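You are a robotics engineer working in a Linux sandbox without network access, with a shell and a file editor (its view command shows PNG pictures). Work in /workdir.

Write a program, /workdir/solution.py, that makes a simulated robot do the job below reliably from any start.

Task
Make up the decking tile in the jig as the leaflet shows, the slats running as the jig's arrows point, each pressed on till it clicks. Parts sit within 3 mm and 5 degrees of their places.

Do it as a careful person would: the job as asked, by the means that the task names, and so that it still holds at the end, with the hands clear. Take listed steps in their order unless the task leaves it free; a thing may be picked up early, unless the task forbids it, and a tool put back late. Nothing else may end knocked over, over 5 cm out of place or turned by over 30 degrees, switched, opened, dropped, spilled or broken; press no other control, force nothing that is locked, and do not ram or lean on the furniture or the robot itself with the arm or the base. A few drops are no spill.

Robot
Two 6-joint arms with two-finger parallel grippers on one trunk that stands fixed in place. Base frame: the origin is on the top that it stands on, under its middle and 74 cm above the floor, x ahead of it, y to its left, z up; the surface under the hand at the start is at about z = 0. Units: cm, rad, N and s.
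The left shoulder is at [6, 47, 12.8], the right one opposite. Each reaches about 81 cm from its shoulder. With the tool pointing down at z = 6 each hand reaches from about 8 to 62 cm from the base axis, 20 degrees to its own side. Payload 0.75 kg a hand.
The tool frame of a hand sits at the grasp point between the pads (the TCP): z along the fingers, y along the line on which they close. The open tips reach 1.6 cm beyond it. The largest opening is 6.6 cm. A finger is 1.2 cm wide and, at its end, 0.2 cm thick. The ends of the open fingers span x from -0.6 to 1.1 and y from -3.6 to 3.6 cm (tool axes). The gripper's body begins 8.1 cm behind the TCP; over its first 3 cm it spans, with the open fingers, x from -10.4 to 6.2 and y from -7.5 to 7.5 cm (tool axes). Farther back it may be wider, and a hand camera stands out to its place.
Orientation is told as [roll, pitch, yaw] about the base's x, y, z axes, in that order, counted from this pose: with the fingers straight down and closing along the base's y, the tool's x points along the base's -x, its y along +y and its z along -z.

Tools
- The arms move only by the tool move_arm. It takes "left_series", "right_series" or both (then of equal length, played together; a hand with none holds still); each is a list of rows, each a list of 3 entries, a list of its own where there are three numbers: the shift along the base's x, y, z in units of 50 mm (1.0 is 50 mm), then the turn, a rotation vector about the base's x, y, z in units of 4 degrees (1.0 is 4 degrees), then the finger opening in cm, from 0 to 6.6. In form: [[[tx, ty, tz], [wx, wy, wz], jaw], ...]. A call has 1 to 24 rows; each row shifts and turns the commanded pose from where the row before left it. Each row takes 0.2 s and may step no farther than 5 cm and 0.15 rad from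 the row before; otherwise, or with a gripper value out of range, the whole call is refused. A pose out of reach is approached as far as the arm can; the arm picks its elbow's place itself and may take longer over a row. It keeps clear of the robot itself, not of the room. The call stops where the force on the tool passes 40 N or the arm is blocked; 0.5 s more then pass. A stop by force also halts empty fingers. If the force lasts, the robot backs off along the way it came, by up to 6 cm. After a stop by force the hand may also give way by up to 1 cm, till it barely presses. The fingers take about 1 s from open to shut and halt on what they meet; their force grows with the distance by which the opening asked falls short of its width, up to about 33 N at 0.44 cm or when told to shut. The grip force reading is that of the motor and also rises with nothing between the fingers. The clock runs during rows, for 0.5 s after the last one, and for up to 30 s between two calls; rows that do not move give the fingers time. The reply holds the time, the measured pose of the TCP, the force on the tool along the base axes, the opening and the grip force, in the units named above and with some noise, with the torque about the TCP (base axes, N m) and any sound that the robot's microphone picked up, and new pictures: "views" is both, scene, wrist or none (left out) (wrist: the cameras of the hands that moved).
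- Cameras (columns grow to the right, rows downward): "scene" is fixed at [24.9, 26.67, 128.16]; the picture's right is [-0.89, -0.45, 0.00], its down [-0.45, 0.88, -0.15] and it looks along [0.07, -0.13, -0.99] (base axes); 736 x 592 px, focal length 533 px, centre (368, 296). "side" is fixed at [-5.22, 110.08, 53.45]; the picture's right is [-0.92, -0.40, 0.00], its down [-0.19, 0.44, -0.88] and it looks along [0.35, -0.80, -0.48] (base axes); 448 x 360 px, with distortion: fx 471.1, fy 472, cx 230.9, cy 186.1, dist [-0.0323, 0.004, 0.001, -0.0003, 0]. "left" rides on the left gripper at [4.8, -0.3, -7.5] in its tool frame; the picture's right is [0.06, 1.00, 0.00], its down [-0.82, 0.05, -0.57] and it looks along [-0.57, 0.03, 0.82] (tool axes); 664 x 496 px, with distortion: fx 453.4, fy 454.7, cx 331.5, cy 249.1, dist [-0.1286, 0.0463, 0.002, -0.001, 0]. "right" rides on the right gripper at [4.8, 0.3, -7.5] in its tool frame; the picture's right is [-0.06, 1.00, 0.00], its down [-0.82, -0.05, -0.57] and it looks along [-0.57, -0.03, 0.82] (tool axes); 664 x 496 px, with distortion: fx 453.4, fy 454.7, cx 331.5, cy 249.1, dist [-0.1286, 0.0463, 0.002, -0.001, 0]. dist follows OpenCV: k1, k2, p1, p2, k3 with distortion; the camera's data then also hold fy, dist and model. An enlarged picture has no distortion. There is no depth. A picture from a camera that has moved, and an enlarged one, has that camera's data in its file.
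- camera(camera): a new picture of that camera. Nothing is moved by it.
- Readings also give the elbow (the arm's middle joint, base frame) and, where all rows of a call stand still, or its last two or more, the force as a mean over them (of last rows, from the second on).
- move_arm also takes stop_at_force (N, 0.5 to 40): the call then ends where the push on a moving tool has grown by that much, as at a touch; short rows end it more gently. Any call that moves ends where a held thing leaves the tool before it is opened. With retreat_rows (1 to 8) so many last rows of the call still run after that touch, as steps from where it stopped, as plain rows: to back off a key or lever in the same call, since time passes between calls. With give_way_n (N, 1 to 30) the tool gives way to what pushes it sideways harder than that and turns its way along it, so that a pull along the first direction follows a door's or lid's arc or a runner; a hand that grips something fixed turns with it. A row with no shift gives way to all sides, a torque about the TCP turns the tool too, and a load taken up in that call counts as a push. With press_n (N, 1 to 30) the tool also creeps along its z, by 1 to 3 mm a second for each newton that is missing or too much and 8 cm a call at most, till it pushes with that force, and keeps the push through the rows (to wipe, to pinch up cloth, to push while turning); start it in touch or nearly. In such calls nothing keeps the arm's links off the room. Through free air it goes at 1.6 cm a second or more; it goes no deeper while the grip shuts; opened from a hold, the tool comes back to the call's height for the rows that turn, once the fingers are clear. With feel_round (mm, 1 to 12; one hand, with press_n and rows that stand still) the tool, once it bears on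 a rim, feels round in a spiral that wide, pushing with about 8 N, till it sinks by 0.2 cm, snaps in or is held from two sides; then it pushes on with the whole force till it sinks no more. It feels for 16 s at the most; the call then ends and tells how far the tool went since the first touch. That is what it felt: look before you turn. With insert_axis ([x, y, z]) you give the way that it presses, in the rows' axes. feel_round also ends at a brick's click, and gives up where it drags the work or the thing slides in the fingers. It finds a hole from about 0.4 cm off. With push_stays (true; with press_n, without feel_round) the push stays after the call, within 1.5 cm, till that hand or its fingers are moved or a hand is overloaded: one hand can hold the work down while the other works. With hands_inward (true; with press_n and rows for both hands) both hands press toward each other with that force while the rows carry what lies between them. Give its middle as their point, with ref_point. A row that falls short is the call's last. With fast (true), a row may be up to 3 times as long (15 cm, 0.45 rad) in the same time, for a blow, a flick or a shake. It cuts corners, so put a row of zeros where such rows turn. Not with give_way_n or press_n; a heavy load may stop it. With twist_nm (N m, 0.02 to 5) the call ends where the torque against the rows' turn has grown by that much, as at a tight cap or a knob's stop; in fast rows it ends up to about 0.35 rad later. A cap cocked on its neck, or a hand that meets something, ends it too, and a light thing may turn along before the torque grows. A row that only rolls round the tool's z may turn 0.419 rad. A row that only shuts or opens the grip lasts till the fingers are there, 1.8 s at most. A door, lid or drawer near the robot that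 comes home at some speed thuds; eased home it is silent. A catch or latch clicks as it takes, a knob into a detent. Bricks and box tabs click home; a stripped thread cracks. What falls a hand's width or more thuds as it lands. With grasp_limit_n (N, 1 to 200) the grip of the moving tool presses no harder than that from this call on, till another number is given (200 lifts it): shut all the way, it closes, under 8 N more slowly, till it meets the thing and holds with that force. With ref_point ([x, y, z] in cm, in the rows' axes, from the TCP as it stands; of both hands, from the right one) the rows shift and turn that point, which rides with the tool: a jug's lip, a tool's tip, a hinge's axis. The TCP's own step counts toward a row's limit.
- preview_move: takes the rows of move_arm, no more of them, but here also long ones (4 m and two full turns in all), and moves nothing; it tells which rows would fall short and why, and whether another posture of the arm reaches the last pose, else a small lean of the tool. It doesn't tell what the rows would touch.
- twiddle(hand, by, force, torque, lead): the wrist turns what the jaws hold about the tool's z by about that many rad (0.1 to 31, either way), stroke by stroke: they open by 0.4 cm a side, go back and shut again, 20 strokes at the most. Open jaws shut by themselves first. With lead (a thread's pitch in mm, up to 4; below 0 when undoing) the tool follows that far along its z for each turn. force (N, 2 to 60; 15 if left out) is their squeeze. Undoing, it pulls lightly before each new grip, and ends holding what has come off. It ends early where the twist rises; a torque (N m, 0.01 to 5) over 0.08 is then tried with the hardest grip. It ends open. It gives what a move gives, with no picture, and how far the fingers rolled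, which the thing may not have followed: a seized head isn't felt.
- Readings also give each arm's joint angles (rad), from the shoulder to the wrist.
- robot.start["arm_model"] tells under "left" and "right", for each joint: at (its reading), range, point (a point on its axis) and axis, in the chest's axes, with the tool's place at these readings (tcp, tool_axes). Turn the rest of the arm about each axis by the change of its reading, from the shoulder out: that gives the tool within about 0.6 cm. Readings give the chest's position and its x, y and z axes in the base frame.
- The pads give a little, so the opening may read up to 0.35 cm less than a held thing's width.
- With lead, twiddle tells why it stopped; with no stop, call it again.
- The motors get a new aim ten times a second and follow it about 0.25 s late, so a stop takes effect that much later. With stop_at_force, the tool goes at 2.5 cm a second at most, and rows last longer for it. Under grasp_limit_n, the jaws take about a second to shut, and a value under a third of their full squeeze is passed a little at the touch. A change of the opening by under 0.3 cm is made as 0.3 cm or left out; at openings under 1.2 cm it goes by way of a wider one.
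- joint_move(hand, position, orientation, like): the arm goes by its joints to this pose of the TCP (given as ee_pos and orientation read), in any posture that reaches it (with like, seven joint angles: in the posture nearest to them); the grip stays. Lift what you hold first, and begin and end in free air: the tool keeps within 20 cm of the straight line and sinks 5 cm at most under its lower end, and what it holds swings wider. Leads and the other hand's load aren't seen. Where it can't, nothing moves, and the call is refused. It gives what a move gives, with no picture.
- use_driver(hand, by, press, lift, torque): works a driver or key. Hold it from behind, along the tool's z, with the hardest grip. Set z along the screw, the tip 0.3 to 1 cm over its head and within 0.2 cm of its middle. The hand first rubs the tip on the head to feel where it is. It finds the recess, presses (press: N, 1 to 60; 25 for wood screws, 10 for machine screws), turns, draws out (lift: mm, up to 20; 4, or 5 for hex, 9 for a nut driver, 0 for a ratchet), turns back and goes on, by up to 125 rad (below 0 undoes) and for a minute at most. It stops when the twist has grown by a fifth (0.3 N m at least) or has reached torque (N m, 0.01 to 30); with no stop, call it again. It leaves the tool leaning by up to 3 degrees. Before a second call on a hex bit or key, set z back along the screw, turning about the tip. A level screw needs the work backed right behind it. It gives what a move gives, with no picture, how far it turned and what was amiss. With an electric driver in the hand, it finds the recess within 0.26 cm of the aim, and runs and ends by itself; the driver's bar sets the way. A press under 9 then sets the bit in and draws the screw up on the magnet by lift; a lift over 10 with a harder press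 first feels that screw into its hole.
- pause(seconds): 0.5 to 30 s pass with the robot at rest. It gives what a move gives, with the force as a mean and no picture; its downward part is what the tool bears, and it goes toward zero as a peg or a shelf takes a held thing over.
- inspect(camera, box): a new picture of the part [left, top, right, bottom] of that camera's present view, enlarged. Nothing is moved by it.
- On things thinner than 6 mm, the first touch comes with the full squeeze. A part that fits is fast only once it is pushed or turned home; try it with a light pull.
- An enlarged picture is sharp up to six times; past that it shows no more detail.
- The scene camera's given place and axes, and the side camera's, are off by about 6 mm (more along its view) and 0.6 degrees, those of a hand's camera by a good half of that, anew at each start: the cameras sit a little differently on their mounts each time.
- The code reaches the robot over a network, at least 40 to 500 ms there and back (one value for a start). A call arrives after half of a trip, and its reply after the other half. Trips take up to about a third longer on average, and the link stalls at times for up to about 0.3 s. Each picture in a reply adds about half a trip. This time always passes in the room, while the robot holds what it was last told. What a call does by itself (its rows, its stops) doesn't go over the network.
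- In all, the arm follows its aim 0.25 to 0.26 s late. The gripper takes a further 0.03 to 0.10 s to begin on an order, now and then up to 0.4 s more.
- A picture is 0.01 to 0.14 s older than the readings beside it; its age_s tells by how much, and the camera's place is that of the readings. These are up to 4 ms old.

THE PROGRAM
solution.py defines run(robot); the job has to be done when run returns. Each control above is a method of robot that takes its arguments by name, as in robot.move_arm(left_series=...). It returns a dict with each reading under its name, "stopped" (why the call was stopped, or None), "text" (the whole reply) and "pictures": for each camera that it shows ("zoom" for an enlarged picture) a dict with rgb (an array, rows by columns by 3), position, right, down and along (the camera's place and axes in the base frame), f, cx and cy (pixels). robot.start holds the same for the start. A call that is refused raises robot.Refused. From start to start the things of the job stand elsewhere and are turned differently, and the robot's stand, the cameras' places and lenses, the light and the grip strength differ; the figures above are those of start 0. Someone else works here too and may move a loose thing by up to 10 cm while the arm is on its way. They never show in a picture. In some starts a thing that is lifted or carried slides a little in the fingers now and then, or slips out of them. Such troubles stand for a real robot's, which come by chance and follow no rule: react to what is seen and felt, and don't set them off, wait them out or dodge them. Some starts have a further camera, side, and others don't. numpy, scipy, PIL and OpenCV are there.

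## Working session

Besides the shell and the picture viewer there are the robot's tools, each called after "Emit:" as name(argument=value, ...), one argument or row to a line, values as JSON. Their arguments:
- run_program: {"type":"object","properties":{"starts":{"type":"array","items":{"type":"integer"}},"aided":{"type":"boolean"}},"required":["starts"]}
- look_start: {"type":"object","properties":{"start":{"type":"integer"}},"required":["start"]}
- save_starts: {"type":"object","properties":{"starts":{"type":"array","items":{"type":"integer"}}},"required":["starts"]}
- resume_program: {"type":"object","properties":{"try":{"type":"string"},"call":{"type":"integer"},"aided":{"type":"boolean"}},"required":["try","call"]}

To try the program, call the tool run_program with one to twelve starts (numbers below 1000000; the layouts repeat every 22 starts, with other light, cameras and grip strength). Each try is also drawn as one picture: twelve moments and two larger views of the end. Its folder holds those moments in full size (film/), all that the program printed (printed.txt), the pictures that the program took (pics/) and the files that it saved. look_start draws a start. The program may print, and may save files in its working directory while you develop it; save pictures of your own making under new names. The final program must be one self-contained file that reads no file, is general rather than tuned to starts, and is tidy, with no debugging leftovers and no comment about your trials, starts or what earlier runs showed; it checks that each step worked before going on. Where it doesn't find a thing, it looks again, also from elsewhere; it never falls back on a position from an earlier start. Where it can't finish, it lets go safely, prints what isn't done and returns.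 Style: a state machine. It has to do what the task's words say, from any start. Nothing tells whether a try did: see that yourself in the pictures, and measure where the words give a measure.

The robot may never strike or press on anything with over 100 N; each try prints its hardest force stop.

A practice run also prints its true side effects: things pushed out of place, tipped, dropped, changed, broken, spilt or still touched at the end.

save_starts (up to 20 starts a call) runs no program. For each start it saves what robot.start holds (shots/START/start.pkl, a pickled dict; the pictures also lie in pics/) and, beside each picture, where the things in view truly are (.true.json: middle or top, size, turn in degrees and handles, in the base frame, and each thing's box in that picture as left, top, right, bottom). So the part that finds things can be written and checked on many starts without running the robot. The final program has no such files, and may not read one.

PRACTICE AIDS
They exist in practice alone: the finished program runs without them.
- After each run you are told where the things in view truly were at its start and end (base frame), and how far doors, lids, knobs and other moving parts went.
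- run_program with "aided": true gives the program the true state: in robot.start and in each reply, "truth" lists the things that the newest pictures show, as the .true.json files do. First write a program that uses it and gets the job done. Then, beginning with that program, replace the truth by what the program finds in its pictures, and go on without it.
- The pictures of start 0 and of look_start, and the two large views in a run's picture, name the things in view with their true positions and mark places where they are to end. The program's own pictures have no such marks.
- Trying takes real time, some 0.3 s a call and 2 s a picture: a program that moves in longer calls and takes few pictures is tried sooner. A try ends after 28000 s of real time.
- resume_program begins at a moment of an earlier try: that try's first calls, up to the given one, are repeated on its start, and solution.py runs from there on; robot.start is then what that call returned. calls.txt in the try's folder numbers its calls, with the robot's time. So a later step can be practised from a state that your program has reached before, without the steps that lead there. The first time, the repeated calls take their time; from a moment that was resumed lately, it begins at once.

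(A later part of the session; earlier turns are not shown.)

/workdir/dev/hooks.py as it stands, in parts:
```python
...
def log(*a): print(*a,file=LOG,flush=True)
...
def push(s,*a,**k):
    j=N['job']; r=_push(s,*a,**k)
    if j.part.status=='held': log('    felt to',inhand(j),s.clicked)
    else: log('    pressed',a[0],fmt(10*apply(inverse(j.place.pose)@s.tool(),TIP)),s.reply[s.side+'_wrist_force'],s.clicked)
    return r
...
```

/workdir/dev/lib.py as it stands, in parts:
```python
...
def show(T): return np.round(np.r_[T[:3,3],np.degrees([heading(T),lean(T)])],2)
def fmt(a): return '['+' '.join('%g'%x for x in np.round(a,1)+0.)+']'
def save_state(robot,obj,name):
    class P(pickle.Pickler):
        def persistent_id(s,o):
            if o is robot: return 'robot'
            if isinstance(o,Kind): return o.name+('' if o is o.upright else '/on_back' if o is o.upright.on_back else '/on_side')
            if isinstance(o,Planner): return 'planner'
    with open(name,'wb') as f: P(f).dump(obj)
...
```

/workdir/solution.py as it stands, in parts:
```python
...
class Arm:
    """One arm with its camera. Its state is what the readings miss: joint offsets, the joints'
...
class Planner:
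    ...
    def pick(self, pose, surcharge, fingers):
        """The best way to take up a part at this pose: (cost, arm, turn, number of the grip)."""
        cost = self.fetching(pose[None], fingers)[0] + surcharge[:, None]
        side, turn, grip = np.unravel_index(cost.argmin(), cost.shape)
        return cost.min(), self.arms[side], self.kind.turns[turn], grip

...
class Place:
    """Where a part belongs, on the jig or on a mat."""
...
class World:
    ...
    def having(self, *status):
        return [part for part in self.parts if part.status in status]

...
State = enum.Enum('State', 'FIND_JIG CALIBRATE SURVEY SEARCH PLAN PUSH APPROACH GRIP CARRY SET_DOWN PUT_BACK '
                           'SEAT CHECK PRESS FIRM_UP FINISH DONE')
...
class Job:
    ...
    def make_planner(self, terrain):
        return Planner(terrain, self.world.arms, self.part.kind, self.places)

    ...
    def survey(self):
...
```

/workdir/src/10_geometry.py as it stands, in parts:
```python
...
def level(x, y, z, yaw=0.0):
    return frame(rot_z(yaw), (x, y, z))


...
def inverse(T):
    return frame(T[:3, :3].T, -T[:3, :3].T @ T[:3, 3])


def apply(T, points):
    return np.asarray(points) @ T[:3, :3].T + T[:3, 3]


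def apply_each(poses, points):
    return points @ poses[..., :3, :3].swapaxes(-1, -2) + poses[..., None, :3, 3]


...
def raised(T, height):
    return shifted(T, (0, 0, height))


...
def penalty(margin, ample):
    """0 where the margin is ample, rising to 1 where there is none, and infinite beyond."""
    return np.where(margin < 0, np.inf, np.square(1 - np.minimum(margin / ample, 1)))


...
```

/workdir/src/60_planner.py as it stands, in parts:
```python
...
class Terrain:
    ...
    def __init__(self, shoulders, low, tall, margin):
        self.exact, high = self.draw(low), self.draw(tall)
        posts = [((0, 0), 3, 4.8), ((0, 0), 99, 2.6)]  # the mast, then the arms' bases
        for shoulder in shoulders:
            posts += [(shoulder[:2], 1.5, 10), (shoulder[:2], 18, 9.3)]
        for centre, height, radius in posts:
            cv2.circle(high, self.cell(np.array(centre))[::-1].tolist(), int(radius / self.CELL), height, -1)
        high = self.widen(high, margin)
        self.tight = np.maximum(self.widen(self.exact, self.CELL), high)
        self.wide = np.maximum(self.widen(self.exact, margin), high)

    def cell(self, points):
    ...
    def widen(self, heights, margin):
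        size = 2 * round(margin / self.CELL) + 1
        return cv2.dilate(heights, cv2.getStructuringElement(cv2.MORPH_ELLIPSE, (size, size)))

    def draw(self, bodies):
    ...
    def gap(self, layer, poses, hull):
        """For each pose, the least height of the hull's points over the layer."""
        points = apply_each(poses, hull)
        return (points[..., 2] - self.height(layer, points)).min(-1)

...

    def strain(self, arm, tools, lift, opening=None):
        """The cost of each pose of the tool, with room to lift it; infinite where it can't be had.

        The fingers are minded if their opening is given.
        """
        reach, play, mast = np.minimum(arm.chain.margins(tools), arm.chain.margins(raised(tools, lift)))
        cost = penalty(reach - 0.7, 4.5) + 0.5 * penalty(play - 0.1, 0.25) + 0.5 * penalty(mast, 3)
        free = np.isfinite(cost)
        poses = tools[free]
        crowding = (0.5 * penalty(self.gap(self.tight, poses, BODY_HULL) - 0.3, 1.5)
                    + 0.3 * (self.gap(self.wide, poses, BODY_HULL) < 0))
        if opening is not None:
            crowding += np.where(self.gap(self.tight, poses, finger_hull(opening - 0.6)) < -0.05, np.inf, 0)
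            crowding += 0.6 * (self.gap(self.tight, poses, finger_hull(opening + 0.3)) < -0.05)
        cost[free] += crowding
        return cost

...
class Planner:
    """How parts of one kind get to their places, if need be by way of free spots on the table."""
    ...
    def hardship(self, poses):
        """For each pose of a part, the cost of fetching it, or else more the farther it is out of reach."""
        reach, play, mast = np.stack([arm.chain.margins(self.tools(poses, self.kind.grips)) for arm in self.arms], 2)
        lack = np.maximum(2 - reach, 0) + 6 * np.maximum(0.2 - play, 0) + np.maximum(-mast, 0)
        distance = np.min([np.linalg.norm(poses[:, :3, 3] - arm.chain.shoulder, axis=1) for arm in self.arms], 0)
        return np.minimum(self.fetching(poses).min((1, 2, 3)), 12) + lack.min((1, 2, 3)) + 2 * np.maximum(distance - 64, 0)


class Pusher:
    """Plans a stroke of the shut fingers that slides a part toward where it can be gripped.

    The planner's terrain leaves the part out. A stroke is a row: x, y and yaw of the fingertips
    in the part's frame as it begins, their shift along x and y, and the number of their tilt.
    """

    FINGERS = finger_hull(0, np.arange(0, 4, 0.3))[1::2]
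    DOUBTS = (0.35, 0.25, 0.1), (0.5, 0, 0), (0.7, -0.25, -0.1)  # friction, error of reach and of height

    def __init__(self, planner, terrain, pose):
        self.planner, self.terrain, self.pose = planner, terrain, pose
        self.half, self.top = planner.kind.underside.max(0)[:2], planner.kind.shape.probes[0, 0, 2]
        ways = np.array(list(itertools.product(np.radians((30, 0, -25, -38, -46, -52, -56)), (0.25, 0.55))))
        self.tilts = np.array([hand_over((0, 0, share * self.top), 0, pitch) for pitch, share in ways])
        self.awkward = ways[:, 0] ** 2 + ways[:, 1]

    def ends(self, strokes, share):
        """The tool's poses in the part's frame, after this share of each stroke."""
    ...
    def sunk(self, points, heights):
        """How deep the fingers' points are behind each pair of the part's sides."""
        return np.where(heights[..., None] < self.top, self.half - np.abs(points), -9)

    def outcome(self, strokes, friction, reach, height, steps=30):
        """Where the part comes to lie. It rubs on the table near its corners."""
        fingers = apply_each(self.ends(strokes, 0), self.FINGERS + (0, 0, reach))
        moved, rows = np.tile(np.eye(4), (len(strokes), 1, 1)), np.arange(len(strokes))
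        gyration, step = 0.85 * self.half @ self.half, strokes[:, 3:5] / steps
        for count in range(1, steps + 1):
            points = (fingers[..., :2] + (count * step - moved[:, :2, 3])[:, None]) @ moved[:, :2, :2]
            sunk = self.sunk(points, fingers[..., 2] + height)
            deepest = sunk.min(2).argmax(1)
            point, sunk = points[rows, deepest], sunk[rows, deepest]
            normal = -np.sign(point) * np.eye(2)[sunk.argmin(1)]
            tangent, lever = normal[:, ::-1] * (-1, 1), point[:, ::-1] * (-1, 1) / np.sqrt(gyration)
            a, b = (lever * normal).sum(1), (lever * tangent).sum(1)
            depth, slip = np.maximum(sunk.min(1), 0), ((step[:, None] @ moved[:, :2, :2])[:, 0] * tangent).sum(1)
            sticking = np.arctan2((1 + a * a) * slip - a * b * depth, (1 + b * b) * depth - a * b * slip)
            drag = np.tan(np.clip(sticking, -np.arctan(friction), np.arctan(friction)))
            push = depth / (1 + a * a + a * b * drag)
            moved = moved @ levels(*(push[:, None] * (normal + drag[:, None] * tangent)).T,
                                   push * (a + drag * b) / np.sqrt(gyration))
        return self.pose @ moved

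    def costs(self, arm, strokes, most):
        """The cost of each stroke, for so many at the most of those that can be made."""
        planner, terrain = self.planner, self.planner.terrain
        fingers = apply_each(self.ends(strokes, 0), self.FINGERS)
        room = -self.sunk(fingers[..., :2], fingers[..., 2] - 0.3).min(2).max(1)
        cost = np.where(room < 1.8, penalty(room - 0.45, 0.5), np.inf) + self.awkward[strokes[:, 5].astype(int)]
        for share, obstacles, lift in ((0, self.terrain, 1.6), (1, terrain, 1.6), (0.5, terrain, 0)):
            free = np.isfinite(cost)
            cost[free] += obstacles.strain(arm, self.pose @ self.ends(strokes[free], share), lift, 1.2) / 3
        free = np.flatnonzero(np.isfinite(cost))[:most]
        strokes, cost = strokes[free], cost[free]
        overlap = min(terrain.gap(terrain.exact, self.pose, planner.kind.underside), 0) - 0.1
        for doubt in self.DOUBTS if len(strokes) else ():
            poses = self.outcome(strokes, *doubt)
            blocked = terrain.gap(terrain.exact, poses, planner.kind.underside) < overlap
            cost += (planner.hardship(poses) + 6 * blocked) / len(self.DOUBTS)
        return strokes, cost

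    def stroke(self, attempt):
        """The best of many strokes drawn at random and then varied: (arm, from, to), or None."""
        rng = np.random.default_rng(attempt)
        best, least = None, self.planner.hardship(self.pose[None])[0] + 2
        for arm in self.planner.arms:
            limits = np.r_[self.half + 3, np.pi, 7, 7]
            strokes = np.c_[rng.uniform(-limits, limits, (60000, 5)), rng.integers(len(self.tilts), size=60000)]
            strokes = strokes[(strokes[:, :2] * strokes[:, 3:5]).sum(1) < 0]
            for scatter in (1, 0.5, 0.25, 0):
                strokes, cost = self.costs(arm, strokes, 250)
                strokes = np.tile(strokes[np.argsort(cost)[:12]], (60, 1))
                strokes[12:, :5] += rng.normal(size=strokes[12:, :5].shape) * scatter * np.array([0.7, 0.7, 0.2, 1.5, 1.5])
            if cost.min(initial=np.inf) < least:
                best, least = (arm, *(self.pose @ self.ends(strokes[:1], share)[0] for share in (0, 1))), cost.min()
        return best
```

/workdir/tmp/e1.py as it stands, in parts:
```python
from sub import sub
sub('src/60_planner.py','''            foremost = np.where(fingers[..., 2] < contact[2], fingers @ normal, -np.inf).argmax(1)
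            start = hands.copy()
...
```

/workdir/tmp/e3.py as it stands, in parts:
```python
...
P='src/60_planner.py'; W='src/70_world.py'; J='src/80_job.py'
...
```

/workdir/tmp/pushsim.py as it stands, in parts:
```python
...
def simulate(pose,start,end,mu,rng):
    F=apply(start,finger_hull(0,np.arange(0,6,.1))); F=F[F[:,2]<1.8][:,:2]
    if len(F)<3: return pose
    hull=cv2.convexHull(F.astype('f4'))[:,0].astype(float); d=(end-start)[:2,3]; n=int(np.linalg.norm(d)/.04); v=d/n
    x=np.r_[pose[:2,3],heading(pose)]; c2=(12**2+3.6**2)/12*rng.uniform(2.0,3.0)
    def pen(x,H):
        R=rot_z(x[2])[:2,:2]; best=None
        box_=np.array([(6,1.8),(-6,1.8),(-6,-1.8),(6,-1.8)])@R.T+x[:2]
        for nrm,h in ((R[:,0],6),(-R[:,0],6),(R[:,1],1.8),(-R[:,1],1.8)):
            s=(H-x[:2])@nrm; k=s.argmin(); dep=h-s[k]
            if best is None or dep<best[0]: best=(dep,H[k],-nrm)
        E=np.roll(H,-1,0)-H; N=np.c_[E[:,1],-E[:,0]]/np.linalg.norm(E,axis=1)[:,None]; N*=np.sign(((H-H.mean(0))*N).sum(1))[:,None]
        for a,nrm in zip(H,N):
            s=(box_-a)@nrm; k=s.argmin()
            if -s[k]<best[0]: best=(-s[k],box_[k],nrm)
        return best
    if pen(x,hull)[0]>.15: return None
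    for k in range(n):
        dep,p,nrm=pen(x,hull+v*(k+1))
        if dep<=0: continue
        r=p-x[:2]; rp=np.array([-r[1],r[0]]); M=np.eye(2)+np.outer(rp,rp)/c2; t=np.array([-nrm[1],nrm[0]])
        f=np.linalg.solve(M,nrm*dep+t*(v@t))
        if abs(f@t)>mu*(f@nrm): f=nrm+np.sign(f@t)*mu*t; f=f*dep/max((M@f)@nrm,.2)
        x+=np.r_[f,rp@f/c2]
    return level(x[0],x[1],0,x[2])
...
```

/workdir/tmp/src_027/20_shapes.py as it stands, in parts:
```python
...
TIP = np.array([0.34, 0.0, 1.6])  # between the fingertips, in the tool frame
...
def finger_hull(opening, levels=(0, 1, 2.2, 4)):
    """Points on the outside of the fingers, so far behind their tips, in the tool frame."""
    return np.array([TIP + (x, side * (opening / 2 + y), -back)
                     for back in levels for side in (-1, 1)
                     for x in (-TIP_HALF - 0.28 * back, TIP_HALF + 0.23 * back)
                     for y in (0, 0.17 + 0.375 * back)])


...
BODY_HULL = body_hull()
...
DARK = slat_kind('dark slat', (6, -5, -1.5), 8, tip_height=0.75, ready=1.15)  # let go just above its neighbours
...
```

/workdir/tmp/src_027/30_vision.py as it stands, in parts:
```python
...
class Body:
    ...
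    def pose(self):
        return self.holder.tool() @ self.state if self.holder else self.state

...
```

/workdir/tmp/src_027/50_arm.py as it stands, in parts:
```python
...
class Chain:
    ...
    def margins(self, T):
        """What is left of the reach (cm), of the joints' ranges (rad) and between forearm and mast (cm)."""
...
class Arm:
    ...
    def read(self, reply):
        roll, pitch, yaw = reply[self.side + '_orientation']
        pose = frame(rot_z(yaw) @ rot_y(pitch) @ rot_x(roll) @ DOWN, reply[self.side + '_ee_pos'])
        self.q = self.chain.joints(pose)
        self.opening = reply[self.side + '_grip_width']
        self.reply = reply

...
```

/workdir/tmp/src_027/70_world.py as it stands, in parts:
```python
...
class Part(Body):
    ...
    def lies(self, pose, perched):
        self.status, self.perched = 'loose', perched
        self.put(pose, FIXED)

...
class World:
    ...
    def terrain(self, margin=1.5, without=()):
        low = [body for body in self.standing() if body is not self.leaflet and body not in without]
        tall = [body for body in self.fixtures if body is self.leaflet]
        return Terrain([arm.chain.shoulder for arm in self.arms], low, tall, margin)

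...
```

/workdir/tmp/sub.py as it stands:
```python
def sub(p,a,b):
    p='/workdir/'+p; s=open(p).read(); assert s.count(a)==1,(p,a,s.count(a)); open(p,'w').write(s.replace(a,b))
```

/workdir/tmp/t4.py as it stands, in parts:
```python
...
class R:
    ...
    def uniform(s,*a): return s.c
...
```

View /workdir/tmp/a.png

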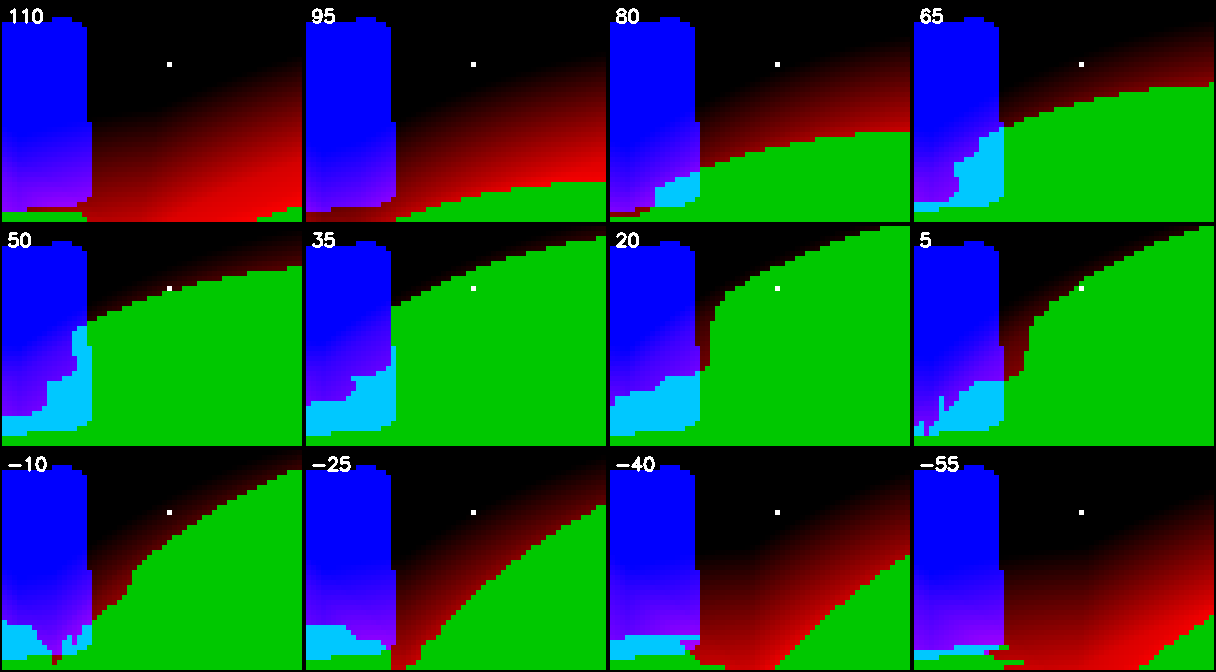

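```bash
cd /workdir/tmp; python - <<'E'
from sub import sub
sub('src/60_planner.py','''        self.exact, high = self.draw(low), self.draw(tall)
''','''        low, high = self.draw(low), self.draw(tall)
''')
sub('src/60_planner.py','''        high = self.widen(high, margin)
        self.tight = np.maximum(self.widen(self.exact, self.CELL), high)
        self.wide = np.maximum(self.widen(self.exact, margin), high)
''','''        self.exact = np.maximum(low, high)
        self.tight = np.maximum(self.widen(low, self.CELL), self.widen(high, margin))
        self.wide = self.widen(self.exact, margin)
''')
sub('src/60_planner.py','''        overlap = min(terrain.gap(terrain.exact, self.pose, planner.kind.underside), 0) - 0.1
        for doubt in self.DOUBTS if len(strokes) else ():
            poses = self.outcome(strokes, *doubt)
            blocked = terrain.gap(terrain.exact, poses, planner.kind.underside) < overlap
            cost += (planner.hardship(poses) + 6 * blocked) / len(self.DOUBTS)
        return strokes, cost
''','''        overlap = min(terrain.gap(terrain.exact, self.pose, planner.kind.underside), 0) - 0.1
        for doubt in self.DOUBTS if len(strokes) else ():
            poses = self.outcome(strokes, *doubt)
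            blocked = terrain.gap(terrain.exact, poses, planner.kind.underside) < overlap
            cost += 2 * np.where(blocked, self.hardship + 5, planner.hardship(poses)) / len(self.DOUBTS)
        return strokes, cost
''')
sub('src/60_planner.py','''        self.awkward = ways[:, 0] ** 2 + ways[:, 1]
''','''        self.awkward = ways[:, 0] ** 2 + ways[:, 1]
        self.hardship = planner.hardship(pose[None])[0]
''')
sub('src/60_planner.py','self.planner.hardship(self.pose[None])[0] + 2','2 * self.hardship + 2')
sub('src/60_planner.py','(0.25, 0.55))))','(0.25, 0.5, 0.7))))')
sub('src/60_planner.py','DOUBTS = (0.35, 0.25, 0.1), (0.5, 0, 0), (0.7, -0.25, -0.1)','DOUBTS = (0.4, 0.3, -0.1), (0.5, 0, 0.15), (0.6, -0.3, 0)')
E
cd ..; python tmp/pushsim.py 5 4 v
```

```text
   [75.6 -15 110] pitch 46 yaw 15 [74.5 -22.8 0.8] [67 -15.2 0.8] 
   [75.6 -15 110] pitch 46 yaw 14 [74.3 -23 0.8] [67.5 -16.9 0.8] 
   [75.6 -15 110] pitch 46 yaw 17 [74 -21.9 0.8] [68.5 -18 0.8] 
   [75.6 -15 110] pitch 52 yaw 33 [76.6 -22 1.3] [73.1 -18.7 1.3] 
   [75.6 -15 110] pitch 56 yaw 19 [78.4 -22.4 1.3] [74.4 -18.9 1.3] 
   [74.6 -12.4 99.3] pitch 52 yaw 23 [74.6 -19.8 0.8] [72.6 -17.9 0.8] 
   [74.1 -11.2 91.5] pitch 38 yaw 19 [70.4 -18.6 0.7] [64.7 -18.6 0.7] 
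   [74.1 -11.2 91.5] pitch 38 yaw 18 [70.3 -19.3 0.7] [65.7 -16.8 0.7] 
   [74.1 -11.2 91.5] pitch 46 yaw 10 [70.4 -19.2 0.8] [64.6 -13.2 0.8] 
MANY [74.1 -11.2 91.5] inf
   [75.7 -14.6 110] pitch 46 yaw 15 [74.5 -22.7 0.8] [67 -15.1 0.8] 
   [75.7 -14.6 110] pitch 46 yaw 15 [74.3 -22.3 0.8] [67.7 -16.6 0.8] 
   [75.7 -14.6 110] pitch 46 yaw 20 [74.1 -21.3 0.8] [69.3 -16.5 0.8] 
   [75.7 -14.6 110] pitch 46 yaw 18 [73.9 -20.2 0.8] [68 -16.7 0.8] 
   [75.7 -14.6 110] pitch 46 yaw 16 [74.8 -22.8 0.8] [67.3 -15.3 0.8] 
   [75.7 -14.6 110] pitch 46 yaw 17 [74.4 -22.7 0.8] [69.5 -19.3 0.8] 
   [75.7 -14.6 110] pitch 52 yaw 19 [77.5 -22 1.3] [72.4 -17.7 1.3] 
   [74.3 -11.3 88] pitch 38 yaw 17 [70.2 -18.7 0.7] [62.7 -14.1 0.7] 
   [74.3 -11.3 88] pitch 46 yaw 12 [70.3 -19.1 0.8] [65.2 -13 0.8] 
MANY [74.3 -11.3 88] inf
   [75.7 -15.1 110] pitch 46 yaw 9 [74.5 -23.9 0.8] [65.3 -16.7 0.8] 
   [75.7 -15.1 110] pitch 46 yaw 19 [73.2 -19.5 0.8] [66.4 -12.6 0.8] 
   [75.7 -15.1 110] pitch 46 yaw 14 [74 -22 0.8] [68.1 -17.5 0.8] 
   [75.7 -15.1 110] pitch 52 yaw 28 [77.4 -22.3 1.3] [71.3 -18.1 1.3] 
   [75.7 -15.1 110] pitch 56 yaw 15 [78.4 -22.4 1.3] [74.1 -19.1 1.3] 
   [74.2 -12.6 93] pitch 46 yaw 15 [75.6 -20.9 0.8] [72 -17.8 0.8] 
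   [73.7 -11.6 85.2] pitch 38 yaw 25 [69.2 -18.5 0.7] [65.1 -16.9 0.7] 
   [73.7 -11.6 85.2] pitch 38 yaw 28 [69 -19.3 0.7] [63.5 -13.5 0.7] 
   [73.7 -11.6 85.2] pitch 38 yaw 37 [69.5 -19.5 0.7] [61.6 -13 0.7] 
MANY [73.7 -11.6 85.2] inf
   [76.4 -15.9 110] pitch 56 yaw 25 [78.5 -24.1 1.3] [74.1 -18 1.3] 
   [75.3 -11.7 90.7] pitch 46 yaw 12 [71.5 -19 0.8] [67.3 -16.8 0.8] 
   [75.3 -11.7 90.7] pitch 38 yaw 23 [71.4 -19.8 0.7] [65.6 -14.6 0.7] 
   [75.3 -11.7 90.7] pitch 46 yaw 32 [71.5 -19.6 0.8] [70.6 -20.2 0.8] 
   [75.3 -11.7 90.7] pitch 46 yaw 13 [71.7 -19.9 0.8] [62.7 -12.6 0.8] 
   [75.3 -11.7 90.7] pitch 46 yaw 20 [71.6 -19.3 0.8] [66.3 -11.4 0.8] 
   [75.3 -11.7 90.7] pitch 46 yaw 13 [71.7 -19.7 0.8] [64.9 -13 0.8] 
   [75.3 -11.7 90.7] pitch 46 yaw 22 [71.5 -19.6 0.8] [68.4 -13.7 0.8] 
   [75.3 -11.7 90.7] pitch 46 yaw 12 [71.4 -19.5 0.8] [68.2 -16.7 0.8] 
MANY [75.3 -11.7 90.7] inf
5 MANY[75.6 -15 110] MANY[75.7 -14.6 110] MANY[75.7 -15.1 110] MANY[76.4 -15.9 110] 226s
```

```bash
cd /workdir; python - <<'E'
s=open('src/60_planner.py').read()
i=s.index('    def costs(self, arm, strokes, most):')
s=s[:i]+'''    def costs(self, arm, strokes, doubts):
        """Those of the strokes that can be made and do some good, and their costs.

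        The fingers come down beside the part; at a pinch their sloping backs may bear on its edge.
        """
        planner, terrain = self.planner, self.planner.terrain
        fingers = apply_each(self.ends(strokes, 0), self.FINGERS)
        room, ample = (-self.sunk(fingers[..., :2], fingers[..., 2] / share).min(2).max(1) for share in (0.75, 1.15))
        cost = penalty(room - 0.4, 0.5) + 0.7 * (ample < 0.3) + self.awkward[strokes[:, 5].astype(int)]
        for share, obstacles, lift, opening in ((0, terrain, 1.6, 1.2), (1, terrain, 1.6, 1.2), (0.5, terrain, 0, 1.2),
                                                (0, self.terrain, 0, None)):
            strokes, cost = strokes[np.isfinite(cost)], cost[np.isfinite(cost)]
            cost += obstacles.strain(arm, self.pose @ self.ends(strokes, share), lift, opening) / 4
        overlap = min(terrain.gap(terrain.exact, self.pose, planner.kind.underside), 0) - 0.1
        for doubt in doubts:
            strokes, cost = strokes[np.isfinite(cost)], cost[np.isfinite(cost)]
            poses = self.outcome(strokes, *doubt)
            gain = self.hardship - planner.hardship(poses)
            gain[terrain.gap(terrain.exact, poses, planner.kind.underside) < overlap] = -3
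            cost -= np.where((gain > 0.2) | (doubt != doubts[0]), 2 * gain / len(doubts), -np.inf)
        return strokes[np.isfinite(cost)], cost[np.isfinite(cost)]

    def draw(self, arm, rng, count=4000):
        """Strokes at random from all round the part, as far as the arm reaches."""
        for inside, outside, _ in self.planner.kind.shape.probes[..., :2]:
            inward = np.arctan2(*(inside - outside)[::-1]) + rng.uniform(-1.2, 1.2, count)
            strokes = np.c_[outside + (outside - inside) * rng.random((count, 1)) + rng.uniform(-0.8, 0.8, (count, 2)),
                            rng.uniform(-np.pi, np.pi, count),
                            rng.uniform(2, 9, (count, 1)) * np.c_[np.cos(inward), np.sin(inward)],
                            rng.integers(len(self.tilts), size=count)]
            reach, play, mast = arm.chain.margins(self.pose @ self.ends(strokes, 0))
            yield strokes[(reach > 0.7) & (play > 0.1) & (mast > 0)][:120]

    def stroke(self, attempt):
        """The best of many strokes that are drawn and then varied: (arm, from, to), or None."""
        rng, best, least = np.random.default_rng(attempt), None, np.inf
        for arm in self.planner.arms:
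            strokes, cost = self.costs(arm, np.vstack(list(self.draw(arm, rng))), self.DOUBTS[:1])
            for scatter in (1, 0.6, 0.3):
                strokes = np.tile(strokes[np.argsort(cost)[:10]], (30, 1))
                strokes[10:, :5] += scatter * rng.normal(size=strokes[10:, :5].shape) * (0.5, 0.5, 0.15, 1.2, 1.2)
                strokes, cost = self.costs(arm, strokes, self.DOUBTS)
            if cost.min(initial=np.inf) < least:
                ends = [self.pose @ self.ends(strokes, share)[cost.argmin()] for share in (0, 1)]
                best, least = (arm, *ends), cost.min()
        return best
'''
s=s.replace("DOUBTS = (0.4, 0.3, -0.1), (0.5, 0, 0.15), (0.6, -0.3, 0)","DOUBTS = (0.5, 0, 0), (0.4, 0.3, 0.1), (0.6, -0.3, -0.1)")
open('src/60_planner.py','w').write(s)
s=open('tmp/pushsim.py').read()
s=s.replace("F=apply(start,finger_hull(0,np.arange(0,6,.1))); F=F[F[:,2]<1.8][:,:2]","""F=apply(start,finger_hull(0,np.arange(0,6,.1))); L=apply(inverse(pose),F); on=(np.abs(L[:,:2])<(6,1.8)).all(1)
    up=max(1.8-L[on,2].min(initial=9),0); F=F[F[:,2]+up<1.8][:,:2]""")
open('tmp/pushsim.py','w').write(s)
E
python tmp/pushsim.py 5 4 v
```

```text
   [75.6 -15 110] pitch 56 yaw 11 [77.8 -21.3 1.7] [73.5 -17.8 1.7] 
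NONE1 [73.5 -11.3 93.5] inf
   [75.7 -14.6 110] pitch 56 yaw 19 [78 -21 1.7] [73.8 -18.2 1.7] 
   [74.5 -12.1 88.8] pitch 52 yaw 25 [74.8 -19.2 0.8] [72 -17.7 0.8] 
   [74.3 -11.6 85.2] pitch 56 yaw 3 [73.7 -19.3 1.3] [71.9 -17.4 1.3] 
   [74.3 -11.6 85.2] pitch 46 yaw 15 [74.2 -19.3 1.2] [71.8 -17.5 1.2] 
   [74.3 -11.4 83.7] pitch 52 yaw 20 [74.4 -19.1 1.6] [72.4 -17.3 1.6] 
NONE5 [74.2 -11.3 82.8] inf
   [75.7 -15.1 110] pitch 56 yaw 12 [78.2 -22.8 1.3] [71.9 -17.7 1.3] 
NONE1 [73.8 -11.4 86] inf
   [76.4 -15.9 110] pitch 56 yaw 16 [78.4 -23.3 1.3] [72 -17.9 1.3] 
   [74.6 -12.2 78.3] pitch 52 yaw 16 [73.2 -19.2 1.3] [71 -16.8 1.3] 
NONE2 [74.4 -11.5 72.4] inf
5 NONE1[75.6 -15 110] NONE5[75.7 -14.6 110] NONE1[75.7 -15.1 110] NONE2[76.4 -15.9 110] 72s
```

```bash
cd /workdir; cat > tmp/hook5.py <<'E'
import sys; sys.argv=['x','5','0']; exec(open('/workdir/tmp/pushsim.py').read().split('for trial in')[0])
for at in ((74.3,-11.8,88),(74.6,-12.6,95),(73.8,-11.4,86)):
  pose=level(at[0],at[1],0,np.radians(at[2])); p.lies(pose,False); T=w.terrain(); P=Pusher(Planner(w.terrain(without=[p]),w.arms,DARK,places),T,pose); arm=w.arms[1]
  print(at,'h',P.hardship)
  for tilt in (16,17,19,20):
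    for off in (.5,.9,1.3,1.7):
      S=np.array([[-5.2,-1.8-off,np.radians(22-at[2]),-.5,4,tilt]])
      tool=pose@P.ends(S,0); fingers=apply_each(P.ends(S,0),P.FINGERS)
      room=-P.sunk(fingers[...,:2],fingers[...,2]/.75).min(2).max(1); o=P.outcome(S,.5,0,0)
      print(tilt,off,fmt(apply(tool[0],TIP)),'reach %.2f %.2f'%(arm.chain.margins(tool)[0][0],arm.chain.margins(raised(tool,1.6))[0][0]),'room %.2f'%room[0],'body %.2f'%T.gap(T.tight,tool,BODY_HULL)[0],fmt(show(o[0])),'gap %.1f'%P.planner.terrain.gap(P.planner.terrain.exact,o,DARK.underside)[0],P.planner.hardship(o))
E
python tmp/hook5.py
```

```text
(74.3, -11.8, 88) h 52.61262517063169
16 0.5 [76.4 -17.1 1.3] reach 0.83 0.75 room -0.72 body 1.29 [72.7 -11.2 0 72.3 0] gap -18.5 [44.2]
16 0.9 [76.8 -17.1 1.3] reach 0.46 0.39 room -0.32 body 1.29 [72.9 -11.1 0 74.4 0] gap -18.0 [45.34]
16 1.3 [77.2 -17.1 1.3] reach 0.10 0.03 room 0.08 body 1.29 [74.1 -11 0 87.4 0] gap -21.1 [52.91]
16 1.7 [77.6 -17.1 1.3] reach -0.26 -0.34 room 0.48 body 1.29 [72 -11.9 0 66 0] gap 0.0 [39.66]
17 0.5 [76.4 -17.1 1.6] reach 0.81 0.73 room 0.18 body 1.64 [74.2 -11 0 88 0] gap -21.1 [53.18]
17 0.9 [76.8 -17.1 1.6] reach 0.45 0.37 room 0.58 body 1.64 [74.2 -11.1 0 88 0] gap -21.1 [53.17]
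17 1.3 [77.2 -17.1 1.6] reach 0.09 0.00 room 0.98 body 1.64 [72.1 -11.9 0 67 0] gap 0.0 [40.16]
17 1.7 [77.6 -17.1 1.6] reach -0.27 -0.36 room 1.38 body 1.64 [72.3 -11.9 0 68.9 0] gap 0.0 [41.22]
19 0.5 [76.4 -17.1 1.3] reach 1.76 1.71 room -0.71 body 0.59 [72.7 -11.1 0 72.2 0] gap -18.5 [44.16]
19 0.9 [76.8 -17.1 1.3] reach 1.40 1.35 room -0.31 body 0.59 [74.1 -10.9 0 87.4 0] gap -21.1 [52.84]
19 1.3 [77.2 -17.1 1.3] reach 1.03 0.99 room 0.09 body 0.59 [74.1 -11 0 87.3 0] gap -21.1 [52.85]
19 1.7 [77.6 -17.1 1.3] reach 0.67 0.63 room 0.49 body 0.59 [74.2 -11 0 87.7 0] gap -21.1 [53.04]
20 0.5 [76.4 -17.1 1.7] reach 1.75 1.70 room 0.21 body 0.95 [74.2 -11 0 88 0] gap -21.1 [53.17]
20 0.9 [76.8 -17.1 1.7] reach 1.39 1.34 room 0.61 body 0.95 [74.2 -11 0 88 0] gap -21.1 [53.16]
20 1.3 [77.2 -17.1 1.7] reach 1.03 0.97 room 1.01 body 0.95 [72.1 -11.9 0 67 0] gap 0.0 [40.15]
20 1.7 [77.6 -17.1 1.7] reach 0.67 0.61 room 1.41 body 0.95 [72.3 -11.9 0 68.8 0] gap 0.0 [41.21]
(74.6, -12.6, 95) h 54.85352127268655
16 0.5 [77.3 -17.6 1.3] reach 0.17 0.09 room -0.71 body 1.29 [74.4 -11.6 0 94.4 0] gap 0.0 [55.27]
16 0.9 [77.7 -17.5 1.3] reach -0.21 -0.29 room -0.31 body 1.29 [74.4 -11.6 0 94.8 0] gap 0.0 [55.31]
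16 1.3 [78.1 -17.5 1.3] reach -0.60 -0.67 room 0.09 body 1.29 [72 -13 0 71.2 0] gap 0.0 [39.77]
16 1.7 [78.5 -17.5 1.3] reach -0.98 -1.05 room 0.49 body 1.29 [72.2 -13 0 73.1 0] gap 0.0 [40.93]
17 0.5 [77.3 -17.6 1.6] reach 0.15 0.07 room 0.19 body 1.64 [74.4 -11.7 0 94.9 0] gap 0.0 [55.28]
17 0.9 [77.7 -17.5 1.6] reach -0.23 -0.31 room 0.59 body 1.64 [72.1 -13 0 72.2 0] gap 0.0 [40.41]
17 1.3 [78.1 -17.5 1.6] reach -0.61 -0.69 room 0.99 body 1.64 [72.3 -13 0 74.1 0] gap 0.0 [41.56]
17 1.7 [78.5 -17.5 1.6] reach -0.99 -1.07 room 1.39 body 1.64 [72.6 -13 0 76 0] gap 0.0 [42.74]
19 0.5 [77.3 -17.6 1.3] reach 1.10 1.06 room -0.70 body 0.59 [74.5 -11.6 0 94 0] gap 0.0 [55.25]
19 0.9 [77.7 -17.5 1.3] reach 0.72 0.67 room -0.30 body 0.59 [74.4 -11.6 0 94.4 0] gap 0.0 [55.29]
19 1.3 [78.1 -17.5 1.3] reach 0.34 0.29 room 0.10 body 0.59 [74.4 -11.6 0 94.8 0] gap 0.0 [55.33]
19 1.7 [78.5 -17.5 1.3] reach -0.04 -0.09 room 0.50 body 0.59 [72 -13 0 71.6 0] gap 0.0 [39.96]
20 0.5 [77.3 -17.6 1.7] reach 1.09 1.04 room 0.22 body 0.95 [74.4 -11.7 0 94.9 0] gap 0.0 [55.27]
20 0.9 [77.7 -17.5 1.7] reach 0.71 0.66 room 0.62 body 0.95 [72.1 -13 0 72.2 0] gap 0.0 [40.4]
20 1.3 [78.1 -17.5 1.7] reach 0.33 0.28 room 1.02 body 0.95 [72.3 -13 0 74 0] gap 0.0 [41.55]
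20 1.7 [78.5 -17.5 1.7] reach -0.05 -0.10 room 1.42 body 0.95 [72.6 -13 0 75.9 0] gap 0.0 [42.73]
(73.8, -11.4, 86) h 51.06226516739373
16 0.5 [75.7 -16.7 1.3] reach 1.32 1.25 room -0.72 body 1.29 [72.2 -10.7 0 70.3 0] gap -20.6 [42.86]
16 0.9 [76.1 -16.8 1.3] reach 0.97 0.89 room -0.32 body 1.29 [72.4 -10.7 0 72.3 0] gap -20.6 [43.94]
16 1.3 [76.5 -16.8 1.3] reach 0.61 0.54 room 0.08 body 1.29 [71.3 -11.4 0 62.2 0] gap 0.0 [31.03]
16 1.7 [76.9 -16.8 1.3] reach 0.26 0.18 room 0.48 body 1.29 [71.5 -11.4 0 64 0] gap 0.0 [37.71]
17 0.5 [75.7 -16.7 1.6] reach 1.31 1.22 room 0.18 body 1.64 [73.7 -10.6 0 85.9 0] gap -20.7 [51.64]
17 0.9 [76.1 -16.8 1.6] reach 0.95 0.87 room 0.58 body 1.64 [73.7 -10.7 0 85.9 0] gap -20.7 [51.62]
17 1.3 [76.5 -16.8 1.6] reach 0.60 0.52 room 0.98 body 1.64 [71.6 -11.4 0 65 0] gap 0.0 [38.45]
17 1.7 [76.9 -16.8 1.6] reach 0.25 0.16 room 1.38 body 1.64 [71.8 -11.5 0 66.9 0] gap 0.0 [39.96]
19 0.5 [75.7 -16.7 1.3] reach 2.25 2.21 room -0.71 body 0.59 [72.2 -10.7 0 70.2 0] gap -20.6 [42.82]
19 0.9 [76.1 -16.8 1.3] reach 1.90 1.86 room -0.31 body 0.59 [72.4 -10.7 0 72.2 0] gap -20.6 [43.89]
19 1.3 [76.5 -16.8 1.3] reach 1.55 1.50 room 0.09 body 0.59 [72.6 -10.7 0 74.2 0] gap -20.6 [44.98]
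19 1.7 [76.9 -16.8 1.3] reach 1.19 1.15 room 0.49 body 0.59 [73.6 -10.6 0 85.1 0] gap -20.7 [51.24]
20 0.5 [75.7 -16.7 1.7] reach 2.25 2.19 room 0.21 body 0.95 [73.7 -10.6 0 85.8 0] gap -20.7 [51.63]
20 0.9 [76.1 -16.8 1.7] reach 1.89 1.84 room 0.61 body 0.95 [73.7 -10.7 0 85.9 0] gap -20.7 [51.61]
20 1.3 [76.5 -16.8 1.7] reach 1.54 1.49 room 1.01 body 0.95 [71.6 -11.4 0 65 0] gap 0.0 [38.43]
20 1.7 [76.9 -16.8 1.7] reach 1.19 1.13 room 1.41 body 0.95 [71.8 -11.5 0 66.9 0] gap 0.0 [39.95]
```

```bash
cd /workdir/tmp; python - <<'E'
from sub import sub
sub('src/60_planner.py','''        moved, rows = np.tile''','''        under = self.sunk(fingers[..., :2], fingers[..., 2]).min(2) > 0
        heights = fingers[..., 2] + np.where(under, self.top + 0.01 - fingers[..., 2], height).max(1, keepdims=True)
        moved, rows = np.tile''')
sub('src/60_planner.py','sunk = self.sunk(points, fingers[..., 2] + height)','sunk = self.sunk(points, heights)')
sub('src/60_planner.py','def strain(self, arm, tools, lift, opening=None):','def strain(self, arm, tools, lift, opening=None, spare=0.7):')
sub('src/60_planner.py','penalty(reach - 0.7, 4.5)','penalty(reach - spare, 4.5)')
sub('src/60_planner.py','lift, opening) / 4','lift, opening, self.SPARE) / 4')
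sub('src/60_planner.py','(reach > 0.7)','(reach > self.SPARE)')
sub('src/60_planner.py','''    DOUBTS = (''','''    SPARE = 0.35  # of the arm's reach
    DOUBTS = (''')
sub('src/60_planner.py','np.arange(0, 4, 0.3))[1::2]','np.arange(0, 3.7, 0.2))[1::2]')
E
cd ..; python tmp/pushsim.py 5 5 v
```

```text
   [75.6 -15 110] pitch 56 yaw 15 [77.9 -21.4 1.7] [72.9 -17.8 1.7] 
NONE1 [73.6 -11.4 90.4] inf
   [75.7 -14.6 110] pitch 56 yaw 15 [77.8 -21.3 1.7] [72.8 -17.7 1.7] 
   [75.4 -13.2 105.4] pitch 56 yaw 29 [77 -20 1.3] [73.5 -17.8 1.3] 
   [74.4 -11.6 92.7] pitch 56 yaw 9 [74.5 -19 1.3] [72.7 -17.6 1.3] 
   [74.4 -11.6 92.7] pitch 46 yaw 22 [75.2 -19.5 1.2] [72.7 -17.8 1.2] 
   [74.3 -11.4 91.2] pitch 52 yaw 25 [75.1 -19.3 0.8] [73.1 -17.8 0.8] 
NONE5 [74.3 -11.3 90.6] inf
   [75.7 -15.1 110] pitch 56 yaw 15 [78.2 -21.9 1.7] [72.5 -17.8 1.7] 
   [73.5 -11.7 83] pitch 56 yaw 15 [75.9 -16.7 1.7] [72.7 -17.5 1.7] 
   [71.6 -12.2 69] pitch 56 yaw 16 [74.4 -13.5 1.7] [65.8 -13.5 1.7] 
ok3 [63.4 -11.8 53.9] 2.2
   [76.4 -15.9 110] pitch 56 yaw 12 [78.5 -23 1.3] [73.4 -17.9 1.3] 
   [74.8 -11.8 82.1] pitch 52 yaw 23 [74.3 -19.3 0.8] [72.1 -17.5 0.8] 
   [74.8 -11.8 81.2] pitch 56 yaw 40 [73.5 -19.2 1.3] [72 -17.6 1.3] 
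NONE3 [74.6 -11.4 77.8] inf
   [75.3 -15 110] pitch 56 yaw 15 [77.7 -21.3 1.7] [72.7 -17.7 1.7] 
   [73.1 -11.6 84.9] pitch 56 yaw 35 [75.6 -15.9 1.7] [70.2 -16.2 1.7] 
ok2 [69.9 -11.7 61.8] 5.0
5 NONE1[75.6 -15 110] NONE5[75.7 -14.6 110] ok3 NONE3[76.4 -15.9 110] ok2 103s
```

```bash
cd /workdir; cat > dev/expush.py <<'E'
import hooks
from hooks import *
def far(j):
    tr=j.robot.last.get('truth') or []
    if isinstance(tr,dict): tr=tr['things']
    return [(t['centre'],t['yaw']) for t in tr if 'slat' in t['name'] and t['centre'][0]>63 and t['centre'][1]>-28]
def run(robot,resume=None,n=4):
    hooks.run(robot,resume=resume,stop=lambda j,s:s is State.PLAN)
    j=N['job']; w=j.world
    for k in range(n):
        if w.having('lost'): log('LOST'); break
        p=max(w.having('loose'),key=lambda p:p.pose[0,3]); j.part=p; j.places=[Place(p.kind,w.jig,level(6.28,6.28,1.5))]
        cost=j.make_planner(w.terrain()).pick(p.pose,p.surcharge,True)[0]
        log('  >> at',fmt(show(p.pose)),cost,far(j)); print(fmt(show(p.pose)),cost)
        save_state(j.robot,(j,'PLAN',j.robot.n),'ck%dP.pkl'%j.robot.n)
        if np.isfinite(cost): break
        j.push(); j.survey()
_line=Arm.line
def line(s,T,*a,**k):
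    r=_line(s,T,*a,**k); log('    line to',fmt(apply(T,TIP)),'at',fmt(apply(s.tool(),TIP)),s.reply[s.side+'_wrist_force'],'#%d'%s.robot.n); return r
Arm.line=line
E
printf "import sys; sys.path.insert(0,'/workdir/dev')\nimport expush\ndef run(robot): expush.run(robot)\n" > solution.py
```

```text
(no output)
```

Emit:
run_program(
  starts=[5,27,49],
  aided=true,
)

```text
start 5: the program ran to its end; ended at 198 s after 59 calls; force stops 0; side effects: none; picture: runs/028_start5/film.png
truly, at the start (base frame, cm): corner joiner middle [54.1, 39.8, 0.9], turned -62.0 degrees; tile mat middle [32.2, 50.8, 1.1], turned 10.0 degrees; tile mat middle [23.2, 30.9, 1.1], turned -71.0 degrees; tile mat middle [41.2, 31.6, 1.1], turned -83.0 degrees; tile mat middle [55.0, 52.0, 1.1], turned 101.0 degrees; dark slat middle [18.3, 4.9, 0.9], turned -56.0 degrees; pale slat middle [31.6, -22.4, 0.9], turned -96.0 degrees; dark slat middle [13.3, -25.3, 0.9], turned -100.0 degrees; dark slat middle [56.5, -13.7, 0.9], turned -97.0 degrees; pale slat middle [50.4, -15.2, 0.9], turned -87.0 degrees; dark slat middle [23.6, -25.6, 0.9], turned -69.0 degrees; dark slat middle [22.4, -36.6, 0.9], turned 171.0 degrees; pale slat middle [55.5, 1.4, 0.9], turned 90.0 degrees; dark slat middle [40.6, -18.6, 0.9], turned -103.0 degrees; dark slat middle [60.7, -36.5, 0.9], turned 151.0 degrees; pale slat middle [41.8, -33.6, 0.9], turned 102.0 degrees
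truly, at the end (base frame, cm): corner joiner middle [54.1, 39.8, 0.9], turned -62.0 degrees; tile mat middle [32.2, 50.8, 1.1], turned 10.0 degrees; tile mat middle [23.2, 30.9, 1.1], turned -71.0 degrees; tile mat middle [41.2, 31.6, 1.1], turned -83.0 degrees; tile mat middle [55.0, 52.0, 1.1], turned 101.0 degrees; dark slat middle [18.3, 4.9, 0.9], turned -56.0 degrees; pale slat middle [31.6, -22.4, 0.9], turned -96.0 degrees; dark slat middle [13.3, -25.3, 0.9], turned -100.0 degrees; dark slat middle [56.5, -13.7, 0.9], turned -97.0 degrees; pale slat middle [50.4, -15.2, 0.9], turned -87.0 degrees; dark slat middle [23.6, -25.6, 0.9], turned -69.0 degrees; dark slat middle [22.4, -36.6, 0.9], turned 171.0 degrees; pale slat middle [55.5, 1.4, 0.9], turned 90.0 degrees; dark slat middle [40.6, -18.6, 0.9], turned -103.0 degrees; dark slat middle [60.7, -36.5, 0.9], turned 151.0 degrees; pale slat middle [41.8, -33.6, 0.9], turned 102.0 degrees
moves 0 calls 30 real 133
[76 -14.6 0 110.2 0] inf
[75.4 -12.9 0 104.2 0] inf
[74.8 -11.4 0 95.8 0] inf
[74.7 -11.4 0 95.4 0] inf

start 27: the program ran to its end; ended at 230 s after 67 calls; force stops 0; side effects: none; picture: runs/028_start27/film.png
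truly, at the start (base frame, cm): corner joiner middle [54.1, 39.8, 0.9], turned -62.0 degrees; tile mat middle [32.2, 50.8, 1.1], turned 10.0 degrees; tile mat middle [23.2, 30.9, 1.1], turned -71.0 degrees; tile mat middle [41.2, 31.6, 1.1], turned -83.0 degrees; tile mat middle [55.0, 52.0, 1.1], turned 101.0 degrees; dark slat middle [18.3, 4.9, 0.9], turned -56.0 degrees; pale slat middle [31.6, -22.4, 0.9], turned -96.0 degrees; dark slat middle [13.3, -25.3, 0.9], turned -100.0 degrees; dark slat middle [56.5, -13.7, 0.9], turned -97.0 degrees; pale slat middle [50.4, -15.2, 0.9], turned -87.0 degrees; dark slat middle [23.6, -25.6, 0.9], turned -69.0 degrees; dark slat middle [22.4, -36.6, 0.9], turned 171.0 degrees; pale slat middle [55.5, 1.4, 0.9], turned 90.0 degrees; dark slat middle [40.6, -18.6, 0.9], turned -103.0 degrees; dark slat middle [60.7, -36.5, 0.9], turned 151.0 degrees; pale slat middle [41.8, -33.6, 0.9], turned 102.0 degrees
truly, at the end (base frame, cm): corner joiner middle [54.1, 39.8, 0.9], turned -62.0 degrees; tile mat middle [32.2, 50.8, 1.1], turned 10.0 degrees; tile mat middle [23.2, 30.9, 1.1], turned -71.0 degrees; tile mat middle [41.2, 31.6, 1.1], turned -83.0 degrees; tile mat middle [55.0, 52.0, 1.1], turned 101.0 degrees; dark slat middle [18.3, 4.9, 0.9], turned -56.0 degrees; pale slat middle [31.6, -22.4, 0.9], turned -96.0 degrees; dark slat middle [13.3, -25.3, 0.9], turned -100.0 degrees; dark slat middle [56.5, -13.7, 0.9], turned -97.0 degrees; pale slat middle [50.4, -15.2, 0.9], turned -87.0 degrees; dark slat middle [23.6, -25.6, 0.9], turned -69.0 degrees; dark slat middle [22.4, -36.6, 0.9], turned 171.0 degrees; pale slat middle [55.5, 1.4, 0.9], turned 90.0 degrees; dark slat middle [40.6, -18.6, 0.9],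 turned -103.0 degrees; dark slat middle [60.7, -36.5, 0.9], turned 151.0 degrees; pale slat middle [41.8, -33.6, 0.9], turned 102.0 degrees
moves 0 calls 28 real 131
[75.8 -14.7 0 110.1 0] inf
[75.2 -12.3 0 100.5 0] inf
[74.6 -11.4 0 95.8 0] inf
[74.3 -11.2 0 92.3 0] inf

start 49: the program ran to its end; ended at 140 s after 39 calls; force stops 0; side effects: none; picture: runs/028_start49/film.png
truly, at the start (base frame, cm): corner joiner middle [54.1, 39.8, 0.9], turned -62.0 degrees; tile mat middle [32.2, 50.8, 1.1], turned 10.0 degrees; tile mat middle [23.2, 30.9, 1.1], turned -71.0 degrees; tile mat middle [41.2, 31.6, 1.1], turned -83.0 degrees; tile mat middle [55.0, 52.0, 1.1], turned 101.0 degrees; dark slat middle [18.3, 4.9, 0.9], turned -56.0 degrees; pale slat middle [31.6, -22.4, 0.9], turned -96.0 degrees; dark slat middle [13.3, -25.3, 0.9], turned -100.0 degrees; dark slat middle [56.5, -13.7, 0.9], turned -97.0 degrees; pale slat middle [50.4, -15.2, 0.9], turned -87.0 degrees; dark slat middle [23.6, -25.6, 0.9], turned -69.0 degrees; dark slat middle [22.4, -36.6, 0.9], turned 171.0 degrees; pale slat middle [55.5, 1.4, 0.9], turned 90.0 degrees; dark slat middle [40.6, -18.6, 0.9], turned -103.0 degrees; dark slat middle [60.7, -36.5, 0.9], turned 151.0 degrees; pale slat middle [41.8, -33.6, 0.9], turned 102.0 degrees
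truly, at the end (base frame, cm): corner joiner middle [54.1, 39.8, 0.9], turned -62.0 degrees; tile mat middle [32.2, 50.8, 1.1], turned 10.0 degrees; tile mat middle [23.2, 30.9, 1.1], turned -71.0 degrees; tile mat middle [41.2, 31.6, 1.1], turned -83.0 degrees; tile mat middle [55.0, 52.0, 1.1], turned 101.0 degrees; dark slat middle [18.3, 4.9, 0.9], turned -56.0 degrees; pale slat middle [31.6, -22.4, 0.9], turned -96.0 degrees; dark slat middle [13.3, -25.3, 0.9], turned -100.0 degrees; dark slat middle [56.5, -13.7, 0.9], turned -97.0 degrees; pale slat middle [50.4, -15.2, 0.9], turned -87.0 degrees; dark slat middle [23.6, -25.6, 0.9], turned -69.0 degrees; dark slat middle [22.4, -36.6, 0.9], turned 171.0 degrees; pale slat middle [55.5, 1.4, 0.9], turned 90.0 degrees; dark slat middle [40.6, -18.6, 0.9], turned -103.0 degrees; dark slat middle [60.7, -36.5, 0.9], turned 151.0 degrees; pale slat middle [41.8, -33.6, 0.9], turned 102.0 degrees
moves 0 calls 26 real 124
[75.8 -14.9 0 109.4 0] inf
[74.5 -11.6 0 89.6 0] inf
[74.5 -11.6 0 89.5 0] inf
[74.5 -11.6 0 89.5 0] inf
```

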